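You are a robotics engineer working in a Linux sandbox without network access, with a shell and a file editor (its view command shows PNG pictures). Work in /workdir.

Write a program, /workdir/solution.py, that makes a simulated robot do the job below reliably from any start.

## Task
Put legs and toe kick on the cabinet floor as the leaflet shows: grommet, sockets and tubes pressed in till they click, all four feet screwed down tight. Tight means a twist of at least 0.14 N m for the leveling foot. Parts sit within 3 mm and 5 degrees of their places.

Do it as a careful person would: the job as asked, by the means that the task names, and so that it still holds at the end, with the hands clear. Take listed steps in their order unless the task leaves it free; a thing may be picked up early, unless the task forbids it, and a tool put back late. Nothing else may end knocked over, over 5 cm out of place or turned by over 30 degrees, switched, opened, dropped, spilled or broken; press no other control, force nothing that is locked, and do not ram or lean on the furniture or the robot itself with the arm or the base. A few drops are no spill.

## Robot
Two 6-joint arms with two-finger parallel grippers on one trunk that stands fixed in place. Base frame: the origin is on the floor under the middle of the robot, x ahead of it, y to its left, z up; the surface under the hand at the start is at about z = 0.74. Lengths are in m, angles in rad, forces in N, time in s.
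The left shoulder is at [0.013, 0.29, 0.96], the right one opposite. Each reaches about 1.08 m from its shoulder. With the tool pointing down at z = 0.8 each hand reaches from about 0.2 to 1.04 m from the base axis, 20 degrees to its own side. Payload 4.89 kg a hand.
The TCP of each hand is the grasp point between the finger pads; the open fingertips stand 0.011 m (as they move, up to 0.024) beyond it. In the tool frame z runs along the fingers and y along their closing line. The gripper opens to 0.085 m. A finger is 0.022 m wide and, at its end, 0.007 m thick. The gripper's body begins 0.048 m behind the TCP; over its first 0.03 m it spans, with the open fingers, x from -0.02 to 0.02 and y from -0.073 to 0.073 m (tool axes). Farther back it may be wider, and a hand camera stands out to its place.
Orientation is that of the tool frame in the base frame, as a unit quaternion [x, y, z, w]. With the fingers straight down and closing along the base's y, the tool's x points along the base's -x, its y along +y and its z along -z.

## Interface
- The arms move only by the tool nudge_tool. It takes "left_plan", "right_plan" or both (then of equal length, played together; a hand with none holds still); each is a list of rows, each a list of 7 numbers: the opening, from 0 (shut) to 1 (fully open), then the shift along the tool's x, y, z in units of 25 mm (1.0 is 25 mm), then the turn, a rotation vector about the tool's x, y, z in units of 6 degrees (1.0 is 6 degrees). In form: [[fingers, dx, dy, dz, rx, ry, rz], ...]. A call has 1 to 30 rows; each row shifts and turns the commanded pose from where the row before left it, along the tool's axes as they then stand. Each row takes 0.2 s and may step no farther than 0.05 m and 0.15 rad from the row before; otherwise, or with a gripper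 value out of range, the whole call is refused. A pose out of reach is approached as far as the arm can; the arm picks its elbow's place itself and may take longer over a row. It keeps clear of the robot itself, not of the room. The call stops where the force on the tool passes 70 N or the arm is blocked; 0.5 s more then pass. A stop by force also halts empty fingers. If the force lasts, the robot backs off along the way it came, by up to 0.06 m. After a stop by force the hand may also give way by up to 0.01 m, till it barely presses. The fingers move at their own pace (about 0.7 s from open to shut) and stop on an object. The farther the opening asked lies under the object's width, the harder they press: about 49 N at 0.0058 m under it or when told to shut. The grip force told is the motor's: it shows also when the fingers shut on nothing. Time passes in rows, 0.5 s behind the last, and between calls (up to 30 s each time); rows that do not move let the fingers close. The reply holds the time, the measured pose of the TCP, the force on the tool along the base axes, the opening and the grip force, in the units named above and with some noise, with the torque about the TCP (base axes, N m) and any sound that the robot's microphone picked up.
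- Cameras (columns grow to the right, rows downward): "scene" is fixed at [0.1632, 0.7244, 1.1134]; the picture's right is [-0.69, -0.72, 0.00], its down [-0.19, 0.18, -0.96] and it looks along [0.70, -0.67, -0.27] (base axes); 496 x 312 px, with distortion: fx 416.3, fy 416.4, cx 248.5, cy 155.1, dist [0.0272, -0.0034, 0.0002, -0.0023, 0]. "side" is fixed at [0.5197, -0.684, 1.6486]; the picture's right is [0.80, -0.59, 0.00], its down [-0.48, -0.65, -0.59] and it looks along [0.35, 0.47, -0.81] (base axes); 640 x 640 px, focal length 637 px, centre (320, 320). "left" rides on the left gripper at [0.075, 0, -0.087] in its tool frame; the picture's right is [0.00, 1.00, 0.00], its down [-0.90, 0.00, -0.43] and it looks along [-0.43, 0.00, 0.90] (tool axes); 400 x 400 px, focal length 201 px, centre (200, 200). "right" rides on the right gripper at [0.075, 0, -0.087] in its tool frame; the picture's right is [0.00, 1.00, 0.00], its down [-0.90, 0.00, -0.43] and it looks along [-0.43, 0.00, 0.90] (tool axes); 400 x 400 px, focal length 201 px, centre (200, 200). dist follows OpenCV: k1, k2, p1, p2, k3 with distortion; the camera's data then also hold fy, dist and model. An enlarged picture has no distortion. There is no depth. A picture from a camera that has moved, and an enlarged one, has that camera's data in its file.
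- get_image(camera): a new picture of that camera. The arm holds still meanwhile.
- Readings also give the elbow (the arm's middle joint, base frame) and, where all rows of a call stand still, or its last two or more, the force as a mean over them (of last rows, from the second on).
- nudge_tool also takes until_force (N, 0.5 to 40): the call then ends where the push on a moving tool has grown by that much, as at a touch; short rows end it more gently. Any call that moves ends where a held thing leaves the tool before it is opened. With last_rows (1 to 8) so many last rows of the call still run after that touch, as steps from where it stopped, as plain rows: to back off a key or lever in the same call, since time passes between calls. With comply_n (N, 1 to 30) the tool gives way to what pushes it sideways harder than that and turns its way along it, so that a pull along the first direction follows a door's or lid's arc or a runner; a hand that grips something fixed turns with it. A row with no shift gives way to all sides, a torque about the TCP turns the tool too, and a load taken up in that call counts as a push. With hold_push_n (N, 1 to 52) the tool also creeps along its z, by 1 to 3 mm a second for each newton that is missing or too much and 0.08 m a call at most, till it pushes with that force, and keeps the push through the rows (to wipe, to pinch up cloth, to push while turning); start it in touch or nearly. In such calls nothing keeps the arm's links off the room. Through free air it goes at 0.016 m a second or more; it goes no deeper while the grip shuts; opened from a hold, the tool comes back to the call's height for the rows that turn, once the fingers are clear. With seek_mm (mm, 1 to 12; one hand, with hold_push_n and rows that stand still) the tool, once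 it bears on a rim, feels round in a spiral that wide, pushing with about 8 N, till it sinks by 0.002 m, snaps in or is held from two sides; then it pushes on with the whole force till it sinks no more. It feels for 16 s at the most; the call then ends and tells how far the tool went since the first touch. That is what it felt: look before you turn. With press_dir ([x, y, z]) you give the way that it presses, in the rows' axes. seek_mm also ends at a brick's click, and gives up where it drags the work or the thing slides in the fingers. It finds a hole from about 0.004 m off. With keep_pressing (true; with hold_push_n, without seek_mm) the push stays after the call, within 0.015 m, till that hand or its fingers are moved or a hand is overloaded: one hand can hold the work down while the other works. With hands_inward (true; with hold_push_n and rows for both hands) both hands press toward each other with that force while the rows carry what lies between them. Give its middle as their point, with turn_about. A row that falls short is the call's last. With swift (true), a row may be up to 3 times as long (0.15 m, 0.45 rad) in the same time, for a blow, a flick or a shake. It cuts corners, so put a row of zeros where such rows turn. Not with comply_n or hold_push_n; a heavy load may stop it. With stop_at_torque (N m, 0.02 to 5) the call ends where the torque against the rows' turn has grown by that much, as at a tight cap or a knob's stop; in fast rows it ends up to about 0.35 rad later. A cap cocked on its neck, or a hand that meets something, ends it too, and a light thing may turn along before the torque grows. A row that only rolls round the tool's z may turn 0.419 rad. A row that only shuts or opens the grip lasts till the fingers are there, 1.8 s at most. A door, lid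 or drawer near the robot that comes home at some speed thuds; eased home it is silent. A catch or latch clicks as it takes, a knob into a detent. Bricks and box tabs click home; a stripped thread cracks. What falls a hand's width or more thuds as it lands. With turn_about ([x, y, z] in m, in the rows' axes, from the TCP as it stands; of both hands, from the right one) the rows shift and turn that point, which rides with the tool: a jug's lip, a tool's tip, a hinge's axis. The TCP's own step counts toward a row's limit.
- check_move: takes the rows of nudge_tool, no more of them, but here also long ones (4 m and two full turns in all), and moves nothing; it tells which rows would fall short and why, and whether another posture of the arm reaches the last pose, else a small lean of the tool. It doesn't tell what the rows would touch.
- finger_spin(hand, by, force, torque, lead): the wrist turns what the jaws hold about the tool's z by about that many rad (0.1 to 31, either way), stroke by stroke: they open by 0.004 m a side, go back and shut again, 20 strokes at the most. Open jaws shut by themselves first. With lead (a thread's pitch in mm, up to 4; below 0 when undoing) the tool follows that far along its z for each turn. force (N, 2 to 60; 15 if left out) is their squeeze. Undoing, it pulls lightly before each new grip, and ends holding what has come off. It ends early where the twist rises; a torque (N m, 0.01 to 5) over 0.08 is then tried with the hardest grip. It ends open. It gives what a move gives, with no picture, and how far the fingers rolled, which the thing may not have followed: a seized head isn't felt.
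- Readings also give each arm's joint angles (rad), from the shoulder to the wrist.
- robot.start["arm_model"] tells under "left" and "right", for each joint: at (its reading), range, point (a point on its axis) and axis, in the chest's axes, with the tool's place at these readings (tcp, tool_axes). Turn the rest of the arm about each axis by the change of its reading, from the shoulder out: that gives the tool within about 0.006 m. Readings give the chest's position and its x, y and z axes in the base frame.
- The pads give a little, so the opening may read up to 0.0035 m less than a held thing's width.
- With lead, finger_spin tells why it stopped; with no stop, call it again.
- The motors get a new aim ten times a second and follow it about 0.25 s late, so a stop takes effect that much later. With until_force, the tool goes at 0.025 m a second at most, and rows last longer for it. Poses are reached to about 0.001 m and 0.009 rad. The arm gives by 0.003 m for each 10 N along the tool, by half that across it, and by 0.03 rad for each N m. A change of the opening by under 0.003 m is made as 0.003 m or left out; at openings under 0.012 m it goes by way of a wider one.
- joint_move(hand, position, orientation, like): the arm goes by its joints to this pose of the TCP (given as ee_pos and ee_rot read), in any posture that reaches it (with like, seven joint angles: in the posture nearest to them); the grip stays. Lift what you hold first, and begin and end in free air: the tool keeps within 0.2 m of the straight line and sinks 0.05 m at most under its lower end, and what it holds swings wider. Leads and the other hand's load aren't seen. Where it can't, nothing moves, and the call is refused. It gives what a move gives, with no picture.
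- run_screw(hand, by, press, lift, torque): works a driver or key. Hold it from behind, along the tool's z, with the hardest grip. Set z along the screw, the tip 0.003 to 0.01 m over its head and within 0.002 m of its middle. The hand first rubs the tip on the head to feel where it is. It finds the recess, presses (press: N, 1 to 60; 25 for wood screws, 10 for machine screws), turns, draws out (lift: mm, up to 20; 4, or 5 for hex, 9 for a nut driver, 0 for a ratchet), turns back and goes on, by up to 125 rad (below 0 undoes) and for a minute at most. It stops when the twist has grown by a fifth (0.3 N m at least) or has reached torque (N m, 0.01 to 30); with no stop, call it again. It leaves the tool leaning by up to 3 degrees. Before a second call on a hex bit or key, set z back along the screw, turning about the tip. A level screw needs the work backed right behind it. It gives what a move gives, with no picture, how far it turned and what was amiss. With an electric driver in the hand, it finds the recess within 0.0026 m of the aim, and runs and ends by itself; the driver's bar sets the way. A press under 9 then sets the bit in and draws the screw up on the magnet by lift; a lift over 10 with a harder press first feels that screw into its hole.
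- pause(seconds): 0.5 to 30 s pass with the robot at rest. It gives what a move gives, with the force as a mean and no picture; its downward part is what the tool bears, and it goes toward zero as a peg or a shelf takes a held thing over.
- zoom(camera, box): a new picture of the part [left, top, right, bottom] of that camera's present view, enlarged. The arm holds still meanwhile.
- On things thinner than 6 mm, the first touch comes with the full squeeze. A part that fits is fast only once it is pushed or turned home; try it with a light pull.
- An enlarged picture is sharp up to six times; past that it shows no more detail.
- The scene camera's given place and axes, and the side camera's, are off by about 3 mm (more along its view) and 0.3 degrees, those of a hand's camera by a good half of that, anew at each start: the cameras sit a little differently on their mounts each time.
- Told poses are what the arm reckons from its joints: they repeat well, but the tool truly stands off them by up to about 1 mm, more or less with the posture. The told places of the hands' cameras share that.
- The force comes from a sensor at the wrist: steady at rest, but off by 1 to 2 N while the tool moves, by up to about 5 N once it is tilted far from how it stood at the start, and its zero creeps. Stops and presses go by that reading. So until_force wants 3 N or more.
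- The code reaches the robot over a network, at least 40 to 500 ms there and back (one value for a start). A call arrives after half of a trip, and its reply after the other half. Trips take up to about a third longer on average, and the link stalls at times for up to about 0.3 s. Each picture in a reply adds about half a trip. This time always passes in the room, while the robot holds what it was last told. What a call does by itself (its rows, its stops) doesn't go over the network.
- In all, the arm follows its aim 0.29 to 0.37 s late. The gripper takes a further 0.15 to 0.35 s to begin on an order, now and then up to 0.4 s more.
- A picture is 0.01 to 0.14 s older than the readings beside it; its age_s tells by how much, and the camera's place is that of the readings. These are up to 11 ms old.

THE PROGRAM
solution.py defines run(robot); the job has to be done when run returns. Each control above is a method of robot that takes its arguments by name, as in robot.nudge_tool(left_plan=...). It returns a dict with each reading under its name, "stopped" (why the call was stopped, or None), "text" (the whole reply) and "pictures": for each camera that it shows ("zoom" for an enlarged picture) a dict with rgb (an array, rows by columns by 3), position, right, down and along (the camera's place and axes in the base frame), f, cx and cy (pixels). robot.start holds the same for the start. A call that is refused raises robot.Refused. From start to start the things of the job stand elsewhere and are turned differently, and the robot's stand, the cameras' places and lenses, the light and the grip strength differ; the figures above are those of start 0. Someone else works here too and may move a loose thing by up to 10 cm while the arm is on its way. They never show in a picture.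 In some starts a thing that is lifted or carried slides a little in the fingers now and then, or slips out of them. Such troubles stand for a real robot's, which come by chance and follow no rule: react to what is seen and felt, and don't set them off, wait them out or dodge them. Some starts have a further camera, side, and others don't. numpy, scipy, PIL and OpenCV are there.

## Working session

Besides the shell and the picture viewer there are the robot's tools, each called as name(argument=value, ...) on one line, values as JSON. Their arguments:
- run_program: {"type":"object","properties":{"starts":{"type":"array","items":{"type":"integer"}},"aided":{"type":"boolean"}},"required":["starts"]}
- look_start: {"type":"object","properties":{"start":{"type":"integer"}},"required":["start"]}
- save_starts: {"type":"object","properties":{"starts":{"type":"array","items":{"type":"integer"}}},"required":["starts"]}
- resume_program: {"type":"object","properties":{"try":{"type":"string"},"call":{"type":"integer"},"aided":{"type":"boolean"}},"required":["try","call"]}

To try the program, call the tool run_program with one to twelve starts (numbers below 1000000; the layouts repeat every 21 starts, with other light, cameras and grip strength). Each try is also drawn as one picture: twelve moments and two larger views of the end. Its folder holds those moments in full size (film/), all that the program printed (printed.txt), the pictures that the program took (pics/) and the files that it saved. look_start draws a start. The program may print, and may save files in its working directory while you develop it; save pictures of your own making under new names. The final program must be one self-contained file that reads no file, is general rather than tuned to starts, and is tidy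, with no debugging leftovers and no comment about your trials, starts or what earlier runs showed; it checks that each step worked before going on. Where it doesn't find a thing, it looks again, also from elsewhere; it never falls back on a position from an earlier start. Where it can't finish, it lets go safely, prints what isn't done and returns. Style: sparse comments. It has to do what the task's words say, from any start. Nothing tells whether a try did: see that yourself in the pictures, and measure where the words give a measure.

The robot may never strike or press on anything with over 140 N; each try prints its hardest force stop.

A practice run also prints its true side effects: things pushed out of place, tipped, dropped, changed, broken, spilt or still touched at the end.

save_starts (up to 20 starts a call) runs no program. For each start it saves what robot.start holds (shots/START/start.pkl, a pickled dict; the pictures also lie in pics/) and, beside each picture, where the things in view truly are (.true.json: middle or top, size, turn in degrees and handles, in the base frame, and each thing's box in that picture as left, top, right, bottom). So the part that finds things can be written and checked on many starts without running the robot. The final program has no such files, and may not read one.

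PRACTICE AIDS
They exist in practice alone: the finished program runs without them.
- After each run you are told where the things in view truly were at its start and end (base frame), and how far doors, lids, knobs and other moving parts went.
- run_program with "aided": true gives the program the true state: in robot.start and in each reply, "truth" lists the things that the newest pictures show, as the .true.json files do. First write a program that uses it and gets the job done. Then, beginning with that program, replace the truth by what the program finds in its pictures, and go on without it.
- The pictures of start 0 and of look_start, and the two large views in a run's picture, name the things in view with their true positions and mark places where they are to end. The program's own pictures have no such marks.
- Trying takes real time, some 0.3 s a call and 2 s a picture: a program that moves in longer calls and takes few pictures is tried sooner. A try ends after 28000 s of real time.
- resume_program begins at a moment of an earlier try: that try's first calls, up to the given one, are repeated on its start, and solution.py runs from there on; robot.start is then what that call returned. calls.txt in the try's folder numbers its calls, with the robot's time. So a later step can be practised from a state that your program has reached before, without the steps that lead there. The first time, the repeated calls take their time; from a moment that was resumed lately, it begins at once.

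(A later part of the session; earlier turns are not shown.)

run_program(starts=[1,4,5,6,7,8,10,11], aided=true)

```text
start 1: the program ran to its end; ended at 978 s after 417 calls; force stops 0; side effects: none; picture: runs/012_start1/film.png
truly, at the start (base frame, m): toe kick board middle [0.877, 0.244, 0.785], turned -1.0 degrees; pipe grommet middle [0.831, -0.573, 0.751], turned -158.0 degrees; leg socket middle [0.744, -0.551, 0.759], turned -119.0 degrees; leg socket middle [0.656, -0.05, 0.759], turned 178.0 degrees; leg socket middle [0.842, -0.285, 0.759], turned 44.0 degrees; leg socket middle [1.031, -0.433, 0.759], turned -85.0 degrees; leg tube middle [0.713, -0.284, 0.755], turned 20.0 degrees; leg tube middle [0.906, -0.459, 0.755], turned -70.0 degrees; leg tube middle [0.68, -0.423, 0.755], turned 175.0 degrees; leg tube middle [0.798, -0.395, 0.755], turned -139.0 degrees; leveling foot middle [0.656, 0.071, 0.758], turned 11.0 degrees; leveling foot middle [0.674, 0.438, 0.758], turned -55.0 degrees; leveling foot middle [0.893, 0.34, 0.758], turned -142.0 degrees; leveling foot middle [0.665, 0.277, 0.758], turned 89.0 degrees; slotted rest middle [0.876, 0.217, 0.754], turned -1.0 degrees; cabinet floor panel middle [0.825, -0.05, 0.749], turned -90.0 degrees
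truly, at the end (base frame, m): toe kick board middle [0.877, 0.244, 0.785], turned -1.0 degrees; pipe grommet middle [0.835, -0.051, 0.757], turned -100.0 degrees; leg socket middle [0.9, -0.165, 0.766], turned -89.0 degrees; leg socket middle [0.9, 0.065, 0.766], turned -154.0 degrees; leg socket middle [0.77, -0.164, 0.776], turned 86.0 degrees; leg socket middle [0.77, 0.064, 0.766], turned -42.0 degrees; leg tube middle [0.713, -0.284, 0.755], turned 20.0 degrees; leg tube middle [0.906, -0.459, 0.755], turned -70.0 degrees; leg tube middle [0.68, -0.423, 0.755], turned 175.0 degrees; leg tube middle [0.798, -0.395, 0.755], turned -139.0 degrees; leveling foot middle [0.656, 0.071, 0.758], turned 11.0 degrees; leveling foot middle [0.674, 0.438, 0.758], turned -55.0 degrees; leveling foot middle [0.893, 0.34, 0.758], turned -142.0 degrees; leveling foot middle [0.665, 0.277, 0.758], turned 89.0 degrees; cabinet floor panel middle [0.826, -0.051, 0.749], turned -90.0 degrees; leaflet middle [1.112, -0.062, 0.873], turned -91.0 degrees
Looking again: the grommet slipped out of the fingers.
Looking again: the socket slipped out of the fingers.
Looking again: the socket slipped out of the fingers.
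Looking again: the socket slipped out of the fingers.
CRASH Trouble('the socket could not be brought to its place')
left to do 10 time 978.0 cpu 304

start 4: the program ran to its end; ended at 971 s after 414 calls; force stops 0; side effects: none; picture: runs/012_start4/film.png
truly, at the start (base frame, m): toe kick board middle [0.856, 0.253, 0.785], turned -2.0 degrees; pipe grommet middle [0.924, -0.507, 0.751], turned -48.0 degrees; leg socket middle [0.662, -0.428, 0.759], turned -68.0 degrees; leg socket middle [0.81, -0.271, 0.759], turned -95.0 degrees; leg socket middle [0.703, -0.126, 0.759], turned 156.0 degrees; leg socket middle [0.891, -0.343, 0.759], turned 85.0 degrees; leg tube middle [0.681, -0.317, 0.755], turned 105.0 degrees; leg tube middle [0.761, -0.352, 0.755], turned -22.0 degrees; leg tube middle [0.771, -0.403, 0.755], turned -36.0 degrees; leg tube middle [0.929, -0.245, 0.755], turned 138.0 degrees; leveling foot middle [0.806, 0.498, 0.758], turned -166.0 degrees; leveling foot middle [0.704, 0.347, 0.758], turned -165.0 degrees; leveling foot middle [0.985, 0.345, 0.758], turned -24.0 degrees; leveling foot middle [0.975, 0.508, 0.758], turned 39.0 degrees; slotted rest middle [0.855, 0.227, 0.754], turned -2.0 degrees
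truly, at the end (base frame, m): toe kick board middle [0.856, 0.253, 0.785], turned -2.0 degrees; pipe grommet middle [0.886, 0.0, 0.757], turned 134.0 degrees; leg socket middle [0.951, -0.115, 0.766], turned -49.0 degrees; leg socket middle [0.95, 0.115, 0.766], turned -65.0 degrees; leg socket middle [0.715, -0.182, 0.765], turned -141.0 degrees; leg socket middle [0.82, 0.115, 0.766], turned 114.0 degrees; leg tube middle [0.681, -0.317, 0.755], turned 105.0 degrees; leg tube middle [0.761, -0.352, 0.755], turned -22.0 degrees; leg tube middle [0.771, -0.403, 0.755], turned -36.0 degrees; leg tube middle [0.967, -0.197, 0.755], turned -108.0 degrees; leveling foot middle [0.806, 0.498, 0.758], turned -166.0 degrees; leveling foot middle [0.704, 0.347, 0.758], turned -165.0 degrees; leveling foot middle [0.985, 0.345, 0.758], turned -24.0 degrees; leveling foot middle [0.975, 0.508, 0.758], turned 39.0 degrees; cabinet floor panel middle [0.876, 0.0, 0.749], turned -90.0 degrees; leaflet middle [1.132, -0.135, 0.873], turned -95.0 degrees
Looking again: the grommet slipped out of the fingers.
Looking again: the socket slipped out of the fingers.
CRASH Trouble('no socket was found within reach')
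left to do 10 time 970.9 cpu 306

start 5: the program ran to its end; ended at 917 s after 377 calls; force stops 0; side effects: none; picture: runs/012_start5/film.png
truly, at the start (base frame, m): toe kick board middle [0.882, 0.197, 0.785], turned 4.0 degrees; pipe grommet middle [0.721, -0.49, 0.751], turned 88.0 degrees; leg socket middle [0.946, -0.506, 0.759], turned -114.0 degrees; leg socket middle [0.856, -0.285, 0.759], turned 162.0 degrees; leg socket middle [0.964, -0.262, 0.759], turned -146.0 degrees; leg socket middle [0.709, -0.236, 0.759], turned -95.0 degrees; leg tube middle [0.819, -0.354, 0.755], turned 179.0 degrees; leg tube middle [1.088, -0.435, 0.755], turned -45.0 degrees; leg tube middle [0.974, -0.372, 0.755], turned 32.0 degrees; leg tube middle [0.825, -0.464, 0.755], turned -101.0 degrees; leveling foot middle [0.872, 0.462, 0.758], turned 177.0 degrees; leveling foot middle [0.751, 0.446, 0.758], turned -96.0 degrees; leveling foot middle [0.902, 0.301, 0.758], turned 76.0 degrees; leveling foot middle [1.108, 0.347, 0.758], turned -153.0 degrees; slotted rest middle [0.884, 0.171, 0.754], turned 4.0 degrees
truly, at the end (base frame, m): toe kick board middle [0.882, 0.197, 0.785], turned 4.0 degrees; pipe grommet middle [0.885, -0.05, 0.757], turned -138.0 degrees; leg socket middle [0.95, 0.065, 0.766], turned -90.0 degrees; leg socket middle [0.856, -0.285, 0.759], turned 163.0 degrees; leg socket middle [0.897, -0.256, 0.765], turned -38.0 degrees; leg socket middle [0.709, -0.236, 0.759], turned -95.0 degrees; leg tube middle [0.821, -0.32, 0.754], turned 78.0 degrees; leg tube middle [1.088, -0.435, 0.755], turned -45.0 degrees; leg tube middle [0.974, -0.372, 0.755], turned 32.0 degrees; leg tube middle [0.847, -0.469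, 0.755], turned -11.0 degrees; leveling foot middle [0.872, 0.462, 0.758], turned 177.0 degrees; leveling foot middle [0.751, 0.446, 0.758], turned -96.0 degrees; leveling foot middle [0.902, 0.301, 0.758], turned 76.0 degrees; leveling foot middle [1.108, 0.347, 0.758], turned -153.0 degrees; cabinet floor panel middle [0.875, -0.05, 0.749], turned -90.0 degrees; slotted rest middle [0.884, 0.171, 0.754], turned 4.0 degrees
Looking again: the grommet slipped out of the fingers.
Looking again: the socket slipped out of the fingers.
Looking again: the socket slipped out of the fingers.
CRASH Trouble('no socket was found within reach')
left to do 12 time 916.5 cpu 274

start 6: the program ran to its end; ended at 1801 s after 762 calls; force stops 0; side effects: none; picture: runs/012_start6/film.png
truly, at the start (base frame, m): toe kick board middle [0.803, 0.26, 0.785], turned 1.0 degrees; pipe grommet middle [0.972, -0.375, 0.751], turned -16.0 degrees; leg socket middle [0.645, 0.008, 0.759], turned 177.0 degrees; leg socket middle [0.686, -0.263, 0.759], turned -8.0 degrees; leg socket middle [0.665, -0.465, 0.759], turned -31.0 degrees; leg socket middle [0.999, -0.288, 0.759], turned -57.0 degrees; leg tube middle [0.797, -0.251, 0.755], turned -5.0 degrees; leg tube middle [0.677, -0.357, 0.755], turned -62.0 degrees; leg tube middle [1.128, -0.391, 0.755], turned -39.0 degrees; leg tube middle [0.847, -0.353, 0.755], turned 36.0 degrees; leveling foot middle [0.656, 0.416, 0.758], turned -158.0 degrees; leveling foot middle [0.818, 0.384, 0.758], turned 63.0 degrees; leveling foot middle [0.924, 0.427, 0.758], turned 139.0 degrees; leveling foot middle [1.099, 0.37, 0.758], turned -25.0 degrees; slotted rest middle [0.804, 0.234, 0.754], turned 1.0 degrees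; cabinet floor panel middle [0.825, -0.05, 0.749], turned -90.0 degrees
truly, at the end (base frame, m): toe kick board middle [0.803, 0.26, 0.785], turned 1.0 degrees; pipe grommet middle [0.836, -0.051, 0.757], turned 13.0 degrees; leg socket middle [0.901, 0.064, 0.766], turned -173.0 degrees; leg socket middle [0.901, -0.166, 0.766], turned -48.0 degrees; leg socket middle [0.771, 0.064, 0.766], turned 65.0 degrees; leg socket middle [0.771, -0.166, 0.766], turned -48.0 degrees; leg tube middle [0.799, -0.228, 0.755], turned 89.0 degrees; leg tube middle [0.901, 0.064, 0.807], turned -160.0 degrees; leg tube middle [0.771, 0.064, 0.807], turned -165.0 degrees; leg tube middle [0.901, -0.166, 0.807], turned -134.0 degrees; leveling foot middle [0.656, 0.416, 0.758], turned -158.0 degrees; leveling foot middle [0.818, 0.384, 0.758], turned 63.0 degrees; leveling foot middle [0.924, 0.427, 0.758], turned 139.0 degrees; leveling foot middle [1.099, 0.37, 0.758], turned -25.0 degrees; cabinet floor panel middle [0.826, -0.051, 0.749], turned -90.0 degrees; leaflet middle [1.11, 0.025, 0.873], turned -96.0 degrees
Looking again: the socket slipped out of the fingers.
Looking again: the tube slipped out of the fingers.
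Looking again: the tube slipped out of the fingers.
CRASH Trouble('no tube was found within reach')
left to do 6 time 1800.0 cpu 375

start 7: the program ran to its end; ended at 1251 s after 481 calls; force stops 0; side effects: none; picture: runs/012_start7/film.png
truly, at the start (base frame, m): toe kick board middle [0.777, 0.312, 0.785], turned -9.0 degrees; pipe grommet middle [0.651, -0.318, 0.751], turned 42.0 degrees; leg socket middle [0.654, -0.219, 0.759], turned -67.0 degrees; leg socket middle [0.771, -0.328, 0.759], turned -107.0 degrees; leg socket middle [0.879, -0.309, 0.759], turned -3.0 degrees; leg socket middle [1.002, -0.387, 0.759], turned -122.0 degrees; leg tube middle [0.737, -0.447, 0.755], turned -67.0 degrees; leg tube middle [0.814, -0.204, 0.755], turned 172.0 degrees; leg tube middle [0.981, -0.187, 0.755], turned 85.0 degrees; leg tube middle [0.959, -0.539, 0.755], turned 149.0 degrees; leveling foot middle [0.741, 0.422, 0.758], turned 87.0 degrees; leveling foot middle [0.632, 0.106, 0.758], turned -129.0 degrees; leveling foot middle [1.002, 0.21, 0.758], turned -22.0 degrees; leveling foot middle [0.958, 0.517, 0.758], turned -7.0 degrees; slotted rest middle [0.773, 0.286, 0.754], turned -9.0 degrees
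truly, at the end (base frame, m): toe kick board middle [0.775, 0.335, 0.772], turned 3.0 degrees; pipe grommet middle [0.835, 0.0, 0.757], turned 60.0 degrees; leg socket middle [0.9, 0.115, 0.766], turned -8.0 degrees; leg socket middle [0.77, 0.115, 0.766], turned -78.0 degrees; leg socket middle [0.901, -0.115, 0.766], turned 8.0 degrees; leg socket middle [0.771, -0.115, 0.766], turned -112.0 degrees; leg tube middle [0.901, -0.115, 0.807], turned -30.0 degrees; leg tube middle [0.9, 0.115, 0.807], turned -93.0 degrees; leg tube middle [0.771, -0.115, 0.807], turned -100.0 degrees; leg tube middle [0.77, 0.115, 0.807], turned -58.0 degrees; leveling foot middle [0.741, 0.422, 0.758], turned 87.0 degrees; leveling foot middle [0.632, 0.106, 0.758], turned -129.0 degrees; leveling foot middle [1.002, 0.21, 0.758], turned -22.0 degrees; leveling foot middle [0.958, 0.517, 0.758], turned -7.0 degrees; cabinet floor panel middle [0.826, 0.0, 0.749], turned -90.0 degrees; slotted rest middle [0.768, 0.293, 0.754], turned -8.0 degrees
Looking again: the grommet slipped out of the fingers.
Looking again: the tube slipped out of the fingers.
Looking again: the tube slipped out of the fingers.
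Looking again: the tube slipped out of the fingers.
Looking again: the toe kick slipped out of the fingers.
CRASH Trouble('no toe kick was found within reach')
left to do 5 time 1249.7 cpu 219

start 8: the program ran to its end; ended at 695 s after 279 calls; force stops 0; side effects: none; picture: runs/012_start8/film.png
truly, at the start (base frame, m): toe kick board middle [0.802, 0.241, 0.785], turned 5.0 degrees; pipe grommet middle [0.886, -0.259, 0.751], turned 165.0 degrees; leg socket middle [0.862, -0.364, 0.759], turned 114.0 degrees; leg socket middle [0.652, -0.086, 0.759], turned 95.0 degrees; leg socket middle [0.715, -0.264, 0.759], turned 115.0 degrees; leg socket middle [0.967, -0.403, 0.759], turned 175.0 degrees; leg tube middle [0.662, -0.369, 0.755], turned 9.0 degrees; leg tube middle [0.785, -0.354, 0.755], turned 94.0 degrees; leg tube middle [0.649, -0.511, 0.755], turned 95.0 degrees; leg tube middle [0.827, -0.468, 0.755], turned 140.0 degrees; leveling foot middle [0.64, 0.366, 0.758], turned 5.0 degrees; leveling foot middle [0.775, 0.342, 0.758], turned -91.0 degrees; leveling foot middle [0.758, 0.448, 0.758], turned -5.0 degrees; leveling foot middle [1.059, 0.249, 0.758], turned 38.0 degrees; slotted rest middle [0.804, 0.215, 0.754], turned 5.0 degrees
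truly, at the end (base frame, m): toe kick board middle [0.802, 0.241, 0.785], turned 5.0 degrees; pipe grommet middle [0.835, -0.051, 0.757], turned 133.0 degrees; leg socket middle [0.899, -0.166, 0.766], turned 134.0 degrees; leg socket middle [0.9, 0.064, 0.766], turned 115.0 degrees; leg socket middle [0.77, 0.064, 0.766], turned 65.0 degrees; leg socket middle [0.769, -0.166, 0.766], turned -171.0 degrees; leg tube middle [0.9, 0.064, 0.807], turned -160.0 degrees; leg tube middle [0.899, -0.166, 0.807], turned -167.0 degrees; leg tube middle [0.77, 0.064, 0.807], turned -152.0 degrees; leg tube middle [0.827, -0.468, 0.755], turned 140.0 degrees; leveling foot middle [0.64, 0.366, 0.758], turned 5.0 degrees; leveling foot middle [0.775, 0.342, 0.758], turned -91.0 degrees; leveling foot middle [0.758, 0.448, 0.758], turned -5.0 degrees; leveling foot middle [1.059, 0.249, 0.758], turned 38.0 degrees; cabinet floor panel middle [0.825, -0.051, 0.749], turned -90.0 degrees
Looking again: the socket slipped out of the fingers.
CRASH Trouble('the tube could not be brought to its place')
left to do 6 time 694.4 cpu 87

start 10: the program ran to its end; ended at 780 s after 387 calls; force stops 0; side effects: none; picture: runs/012_start10/film.png
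truly, at the start (base frame, m): toe kick board middle [0.797, 0.146, 0.785], turned -7.0 degrees; pipe grommet middle [0.975, -0.469, 0.751], turned 75.0 degrees; leg socket middle [0.755, -0.515, 0.759], turned -137.0 degrees; leg socket middle [0.7, -0.336, 0.759], turned 86.0 degrees; leg socket middle [0.65, -0.234, 0.759], turned -124.0 degrees; leg socket middle [0.904, -0.313, 0.759], turned 115.0 degrees; leg tube middle [0.651, -0.134, 0.755], turned 33.0 degrees; leg tube middle [0.673, -0.476, 0.755], turned -106.0 degrees; leg tube middle [0.973, -0.581, 0.755], turned -143.0 degrees; leg tube middle [0.842, -0.406, 0.755], turned 167.0 degrees; leveling foot middle [0.822, 0.373, 0.758], turned 26.0 degrees; leveling foot middle [0.94, 0.304, 0.758], turned 87.0 degrees; leveling foot middle [0.77, 0.249, 0.758], turned -101.0 degrees; leveling foot middle [1.013, 0.237, 0.758], turned 86.0 degrees; slotted rest middle [0.794, 0.12, 0.754], turned -7.0 degrees; cabinet floor panel middle [0.825, -0.1, 0.749], turned -90.0 degrees
truly, at the end (base frame, m): toe kick board middle [0.797, 0.146, 0.785], turned -7.0 degrees; pipe grommet middle [0.835, -0.1, 0.757], turned 104.0 degrees; leg socket middle [0.77, -0.215, 0.766], turned -151.0 degrees; leg socket middle [0.9, -0.215, 0.766], turned 86.0 degrees; leg socket middle [0.9, 0.015, 0.766], turned -135.0 degrees; leg socket middle [0.77, 0.015, 0.766], turned 73.0 degrees; leg tube middle [0.9, 0.015, 0.807], turned -150.0 degrees; leg tube middle [0.655, -0.573, 0.755], turned 175.0 degrees; leg tube middle [0.9, -0.215, 0.807], turned 180.0 degrees; leg tube middle [0.821, -0.498, 0.755], turned 77.0 degrees; leveling foot middle [0.822, 0.373, 0.758], turned 26.0 degrees; leveling foot middle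 [0.94, 0.304, 0.758], turned 87.0 degrees; leveling foot middle [0.77, 0.249, 0.758], turned -101.0 degrees; leveling foot middle [1.013, 0.237, 0.758], turned 86.0 degrees; cabinet floor panel middle [0.826, -0.1, 0.749], turned -90.0 degrees
Looking again: the grommet slipped out of the fingers.
Looking again: the socket slipped out of the fingers.
Trying again: the fingers did not close on the tube.
CRASH Trouble('the tube could not be brought to its place')
left to do 7 time 779.4 cpu 156

start 11: the program ran to its end; ended at 870 s after 408 calls; force stops 0; side effects: none; picture: runs/012_start11/film.png
truly, at the start (base frame, m): toe kick board middle [0.814, 0.332, 0.785], turned 10.0 degrees; pipe grommet middle [0.788, -0.271, 0.751], turned 123.0 degrees; leg socket middle [0.649, -0.192, 0.759], turned -42.0 degrees; leg socket middle [0.752, -0.183, 0.759], turned -96.0 degrees; leg socket middle [0.952, -0.281, 0.759], turned -36.0 degrees; leg socket middle [0.941, -0.193, 0.759], turned -171.0 degrees; leg tube middle [0.766, -0.429, 0.755], turned -158.0 degrees; leg tube middle [0.912, -0.489, 0.755], turned 179.0 degrees; leg tube middle [0.667, -0.4, 0.754], turned -165.0 degrees; leg tube middle [0.675, -0.335, 0.754], turned 86.0 degrees; leveling foot middle [0.65, 0.093, 0.758], turned -118.0 degrees; leveling foot middle [0.726, 0.535, 0.758], turned -90.0 degrees; leveling foot middle [0.651, 0.211, 0.758], turned -87.0 degrees; leveling foot middle [1.079, 0.399, 0.758], turned 18.0 degrees; cabinet floor panel middle [0.825, 0.05, 0.749], turned -90.0 degrees; slotted rest middle [0.819, 0.306, 0.754], turned 10.0 degrees
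truly, at the end (base frame, m): toe kick board middle [0.814, 0.332, 0.785], turned 10.0 degrees; pipe grommet middle [0.835, 0.051, 0.758], turned 132.0 degrees; leg socket middle [0.9, 0.166, 0.766], turned -12.0 degrees; leg socket middle [0.77, 0.166, 0.766], turned -82.0 degrees; leg socket middle [0.901, -0.064, 0.766], turned -26.0 degrees; leg socket middle [0.771, -0.064, 0.766], turned -161.0 degrees; leg tube middle [0.77, 0.166, 0.807], turned -145.0 degrees; leg tube middle [0.912, -0.489, 0.755], turned 179.0 degrees; leg tube middle [0.9, 0.166, 0.807], turned -162.0 degrees; leg tube middle [0.901, -0.064, 0.807], turned 175.0 degrees; leveling foot middle [0.65, 0.093, 0.758], turned -118.0 degrees; leveling foot middle [0.726, 0.535, 0.758], turned -90.0 degrees; leveling foot middle [0.651, 0.211, 0.758], turned -87.0 degrees; leveling foot middle [1.079, 0.399, 0.758], turned 18.0 degrees; slotted rest middle [0.819, 0.306, 0.754], turned 10.0 degrees
Looking again: the socket slipped out of the fingers.
Looking again: the tube slipped out of the fingers.
Looking again: the tube slipped out of the fingers.
Looking again: the tube slipped out of the fingers.
CRASH Trouble('the tube could not be brought to its place')
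left to do 6 time 869.9 cpu 177
```

```bash
cd /workdir; python3 sm.py 012
```

```text
start1 <#103 Lost the grommet> [0] G0 <#139 Lost the socket> [0,0,0,0] S1 <#192 Lost the socket> [0,0,103] S2 x S3 relay <#265 Lost the socket> [53] re relay re re relay re re relay re re relay re re relay re re relay re re relay re re S4
start4 <#73 Lost the grommet> [0] G0 <#110 Lost the socket> [0,0,0,103] S1 S2 S3 relay re relay re relay re relay re relay re noplan S4
start5 <#73 Lost the grommet> [0] G0 <#116 Lost the socket> [0,0] S1 <#232 Lost the socket> [105] noplan noplan S2
start6 G0 S1 <#146 Lost the socket> [0,0,0] S2 S3 S4 T1 re relay <#243 Lost the tube> [90,90,90] relay T2 relay <#292 Lost the tube> [90,90] relay T3 noplan noplan noplan re noplan re noplan re noplan re noplan re noplan noplan re noplan re noplan noplan re noplan noplan T4
start7 <#65 Lost the grommet> [0] G0 S1 S2 S3 S4 <#198 Lost the tube> [90,90,90,90] re T1 relay <#243 Lost the tube> [90,90,90] relay T2 relay re T3 relay <#312 Lost the tube> [90] relay T4 <#365 Lost the toe kick> [58] noplan T0
start8 G0 S1 S2 S3 <#143 Lost the socket> [0] S4 T1 T2 T3 re relay re re relay re re relay re re relay re re relay re re relay re re relay re re relay re T4
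start10 <#91 Lost the grommet> [0] G0 S1 <#146 Lost the socket> [0,0] S2 S3 S4 T1 <#314 the fingers did not close on the tube> T2 re re relay re re relay re re relay re re relay re re relay re re relay re re relay re re T3
start11 nc G0 S1 S2 <#128 Lost the socket> [0,0] S3 S4 T1 <#250 Lost the tube> [90,90,90] T2 re <#290 Lost the tube> [90,90] re <#309 Lost the tube> [90,90] re re relay re re relay re re relay re T3 relay re re relay re re relay re re relay re re relay re re relay re re relay re re relay re re T4
```

```bash
cd /workdir; for s in 8 10 11; do echo == $s; grep "= plan\|= confirm\|!!" runs/012_start$s/trace.txt | tail -7 | cut -c1-190; done; echo == 1; grep "= plan\|= confirm\|!!\|= search" runs/012_start1/trace.txt | tail -6 | cut -c1-190; echo == 4;  grep "= plan\|= confirm\|!!\|= search" runs/012_start4/trace.txt | tail -9 | cut -c1-190
```

```text
== 8
[ 668.6 #270] = confirm REPLAN [ 0.8311 -0.4701  0.755 ] TRUE d=[-4.1  2.1  0. ] yaw=140.0 tilt=90 est 90 
[ 668.6 #270] = plan right tube at [ 0.831 -0.47   0.755] cost 3.2 lean 0>0 open 0.05 to [ 0.715  -0.2996  0.755 ] final=False
[ 677.8 #273] = confirm REPLAN [ 0.8279 -0.4674  0.755 ] TRUE d=[-0.9 -0.6  0. ] yaw=140.0 tilt=90 est 90 
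[ 677.8 #273] = plan right tube at [ 0.828 -0.467  0.755] cost 1.9 lean 45>45 open 0.05 to [ 0.7699 -0.1651  0.7633] final=True
[ 684.7 #276] = confirm REPLAN [ 0.8313 -0.4702  0.755 ] TRUE d=[-4.3  2.2  0. ] yaw=140.0 tilt=90 est 90 
[ 684.7 #276] = plan right tube at [ 0.831 -0.47   0.755] cost 3.2 lean 0>0 open 0.05 to [ 0.715  -0.2996  0.755 ] final=False
[ 694.4 #279] = confirm REPLAN [ 0.8276 -0.4674  0.755 ] TRUE d=[-0.6 -0.6  0. ] yaw=140.0 tilt=90 est 90 
== 10
[ 762.9 #378] = confirm REPLAN [ 0.8207 -0.4978  0.755 ] TRUE d=[ 0.3 -0.2  0. ] yaw=77.0 tilt=90 est 90 
[ 762.9 #378] = plan right tube at [ 0.821 -0.498  0.755] cost 1.9 lean 45>45 open 0.05 to [0.7699 0.0153 0.7631] final=True
[ 767.8 #381] = confirm REPLAN [ 0.8448 -0.5034  0.755 ] TRUE d=[-23.8   5.4   0. ] yaw=77.0 tilt=90 est 90 
[ 767.8 #381] = plan right tube at [ 0.845 -0.503  0.755] cost 3.3 lean 0>0 open 0.05 to [ 0.7322 -0.3573  0.755 ] final=False
[ 774.5 #384] = confirm REPLAN [ 0.8209 -0.4978  0.755 ] TRUE d=[ 0.1 -0.2  0. ] yaw=77.0 tilt=90 est 90 
[ 774.5 #384] = plan right tube at [ 0.821 -0.498  0.755] cost 1.9 lean 45>45 open 0.05 to [0.7699 0.0153 0.7631] final=True
[ 779.4 #387] = confirm REPLAN [ 0.8466 -0.5038  0.755 ] TRUE d=[-25.6   5.8   0. ] yaw=77.0 tilt=90 est 90 
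== 11
[ 849.5 #399] = confirm REPLAN [ 0.9119 -0.4894  0.755 ] TRUE d=[0.1 0.4 0. ] yaw=179.0 tilt=90 est 90 
[ 849.5 #399] = plan right tube at [ 0.912 -0.489  0.755] cost 1.9 lean 45>45 open 0.05 to [ 0.7702 -0.0652  0.763 ] final=True
[ 855.4 #402] = confirm REPLAN [ 0.9142 -0.4896  0.755 ] TRUE d=[-2.2  0.6  0. ] yaw=179.0 tilt=90 est 90 
[ 855.4 #402] = plan right tube at [ 0.914 -0.49   0.755] cost 3.4 lean 0>0 open 0.05 to [ 0.7457 -0.3178  0.755 ] final=False
[ 864.4 #405] = confirm REPLAN [ 0.9118 -0.4894  0.755 ] TRUE d=[0.2 0.4 0. ] yaw=179.0 tilt=90 est 90 
[ 864.4 #405] = plan right tube at [ 0.912 -0.489  0.755] cost 1.9 lean 45>45 open 0.05 to [ 0.7702 -0.0652  0.763 ] final=True
[ 869.9 #408] = confirm REPLAN [ 0.924  -0.4896  0.755 ] TRUE d=[-12.    0.6   0. ] yaw=179.0 tilt=90 est 90 
== 1
[ 929.6 #402] = confirm REPLAN [ 0.7711 -0.1663  0.7776] TRUE d=[-1.1  2.3 -1.6] yaw=86.0 tilt=53 est 0 
[ 929.6 #402] = plan right socket at [ 0.77  -0.161  0.784] cost 3.8 lean 53>54 open 0.062 to [ 0.6858 -0.5123  0.74  ] final=False
[ 947.8 #405] = confirm REPLAN [ 0.7711 -0.1657  0.7776] TRUE d=[-1.1  1.7 -1.6] yaw=86.0 tilt=53 est 0 
[ 947.8 #405] = plan right socket at [ 0.771 -0.166  0.778] cost 0.0 lean 0>0 open 0.062 to [ 0.7702 -0.1652  0.7461] final=True
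[ 978.0 #417]   = search [ 0.769 -0.161  0.784] 105 TRUE d=[ 0.7 -2.5 -7.6] yaw=86.0 tilt=53
[ 978.0 #417] = confirm REPLAN [ 0.7711 -0.1657  0.7776] TRUE d=[-1.1  1.7 -1.6] yaw=86.0 tilt=53 est 0 
== 4
[ 572.6 #256]   = search [ 0.715 -0.181  0.765] 105 TRUE d=[ 0.1 -1.1 -0.4] yaw=-141.0 tilt=103
[ 572.6 #256] = confirm REPLAN [ 0.7151 -0.1814  0.7654] TRUE d=[-0.1 -0.6 -0.4] yaw=-141.0 tilt=103 est 105 
[ 572.6 #256] = plan right socket at [ 0.715 -0.181  0.765] cost 6.0 lean 53>54 open 0.062 to [ 0.6624 -0.1771  0.74  ] final=False
[ 615.8 #268]   = search [ 0.715 -0.181  0.765] 105 TRUE d=[-0.  -0.9 -0.4] yaw=-141.0 tilt=103
[ 615.8 #268] = confirm REPLAN [ 0.7149 -0.1809  0.7654] TRUE d=[ 0.1 -1.1 -0.4] yaw=-141.0 tilt=103 est 105 
[ 615.8 #268] = plan right socket at [ 0.715 -0.181  0.765] cost 6.0 lean 53>54 open 0.062 to [ 0.6624 -0.1771  0.74  ] final=False
[ 818.8 #347]   = search 
[ 818.8 #347] = confirm REPLAN [ 0.715  -0.1811  0.7654] TRUE d=[-0.  -0.9 -0.4] yaw=-141.0 tilt=103 est 105 
[ 818.8 #347] = plan None
```

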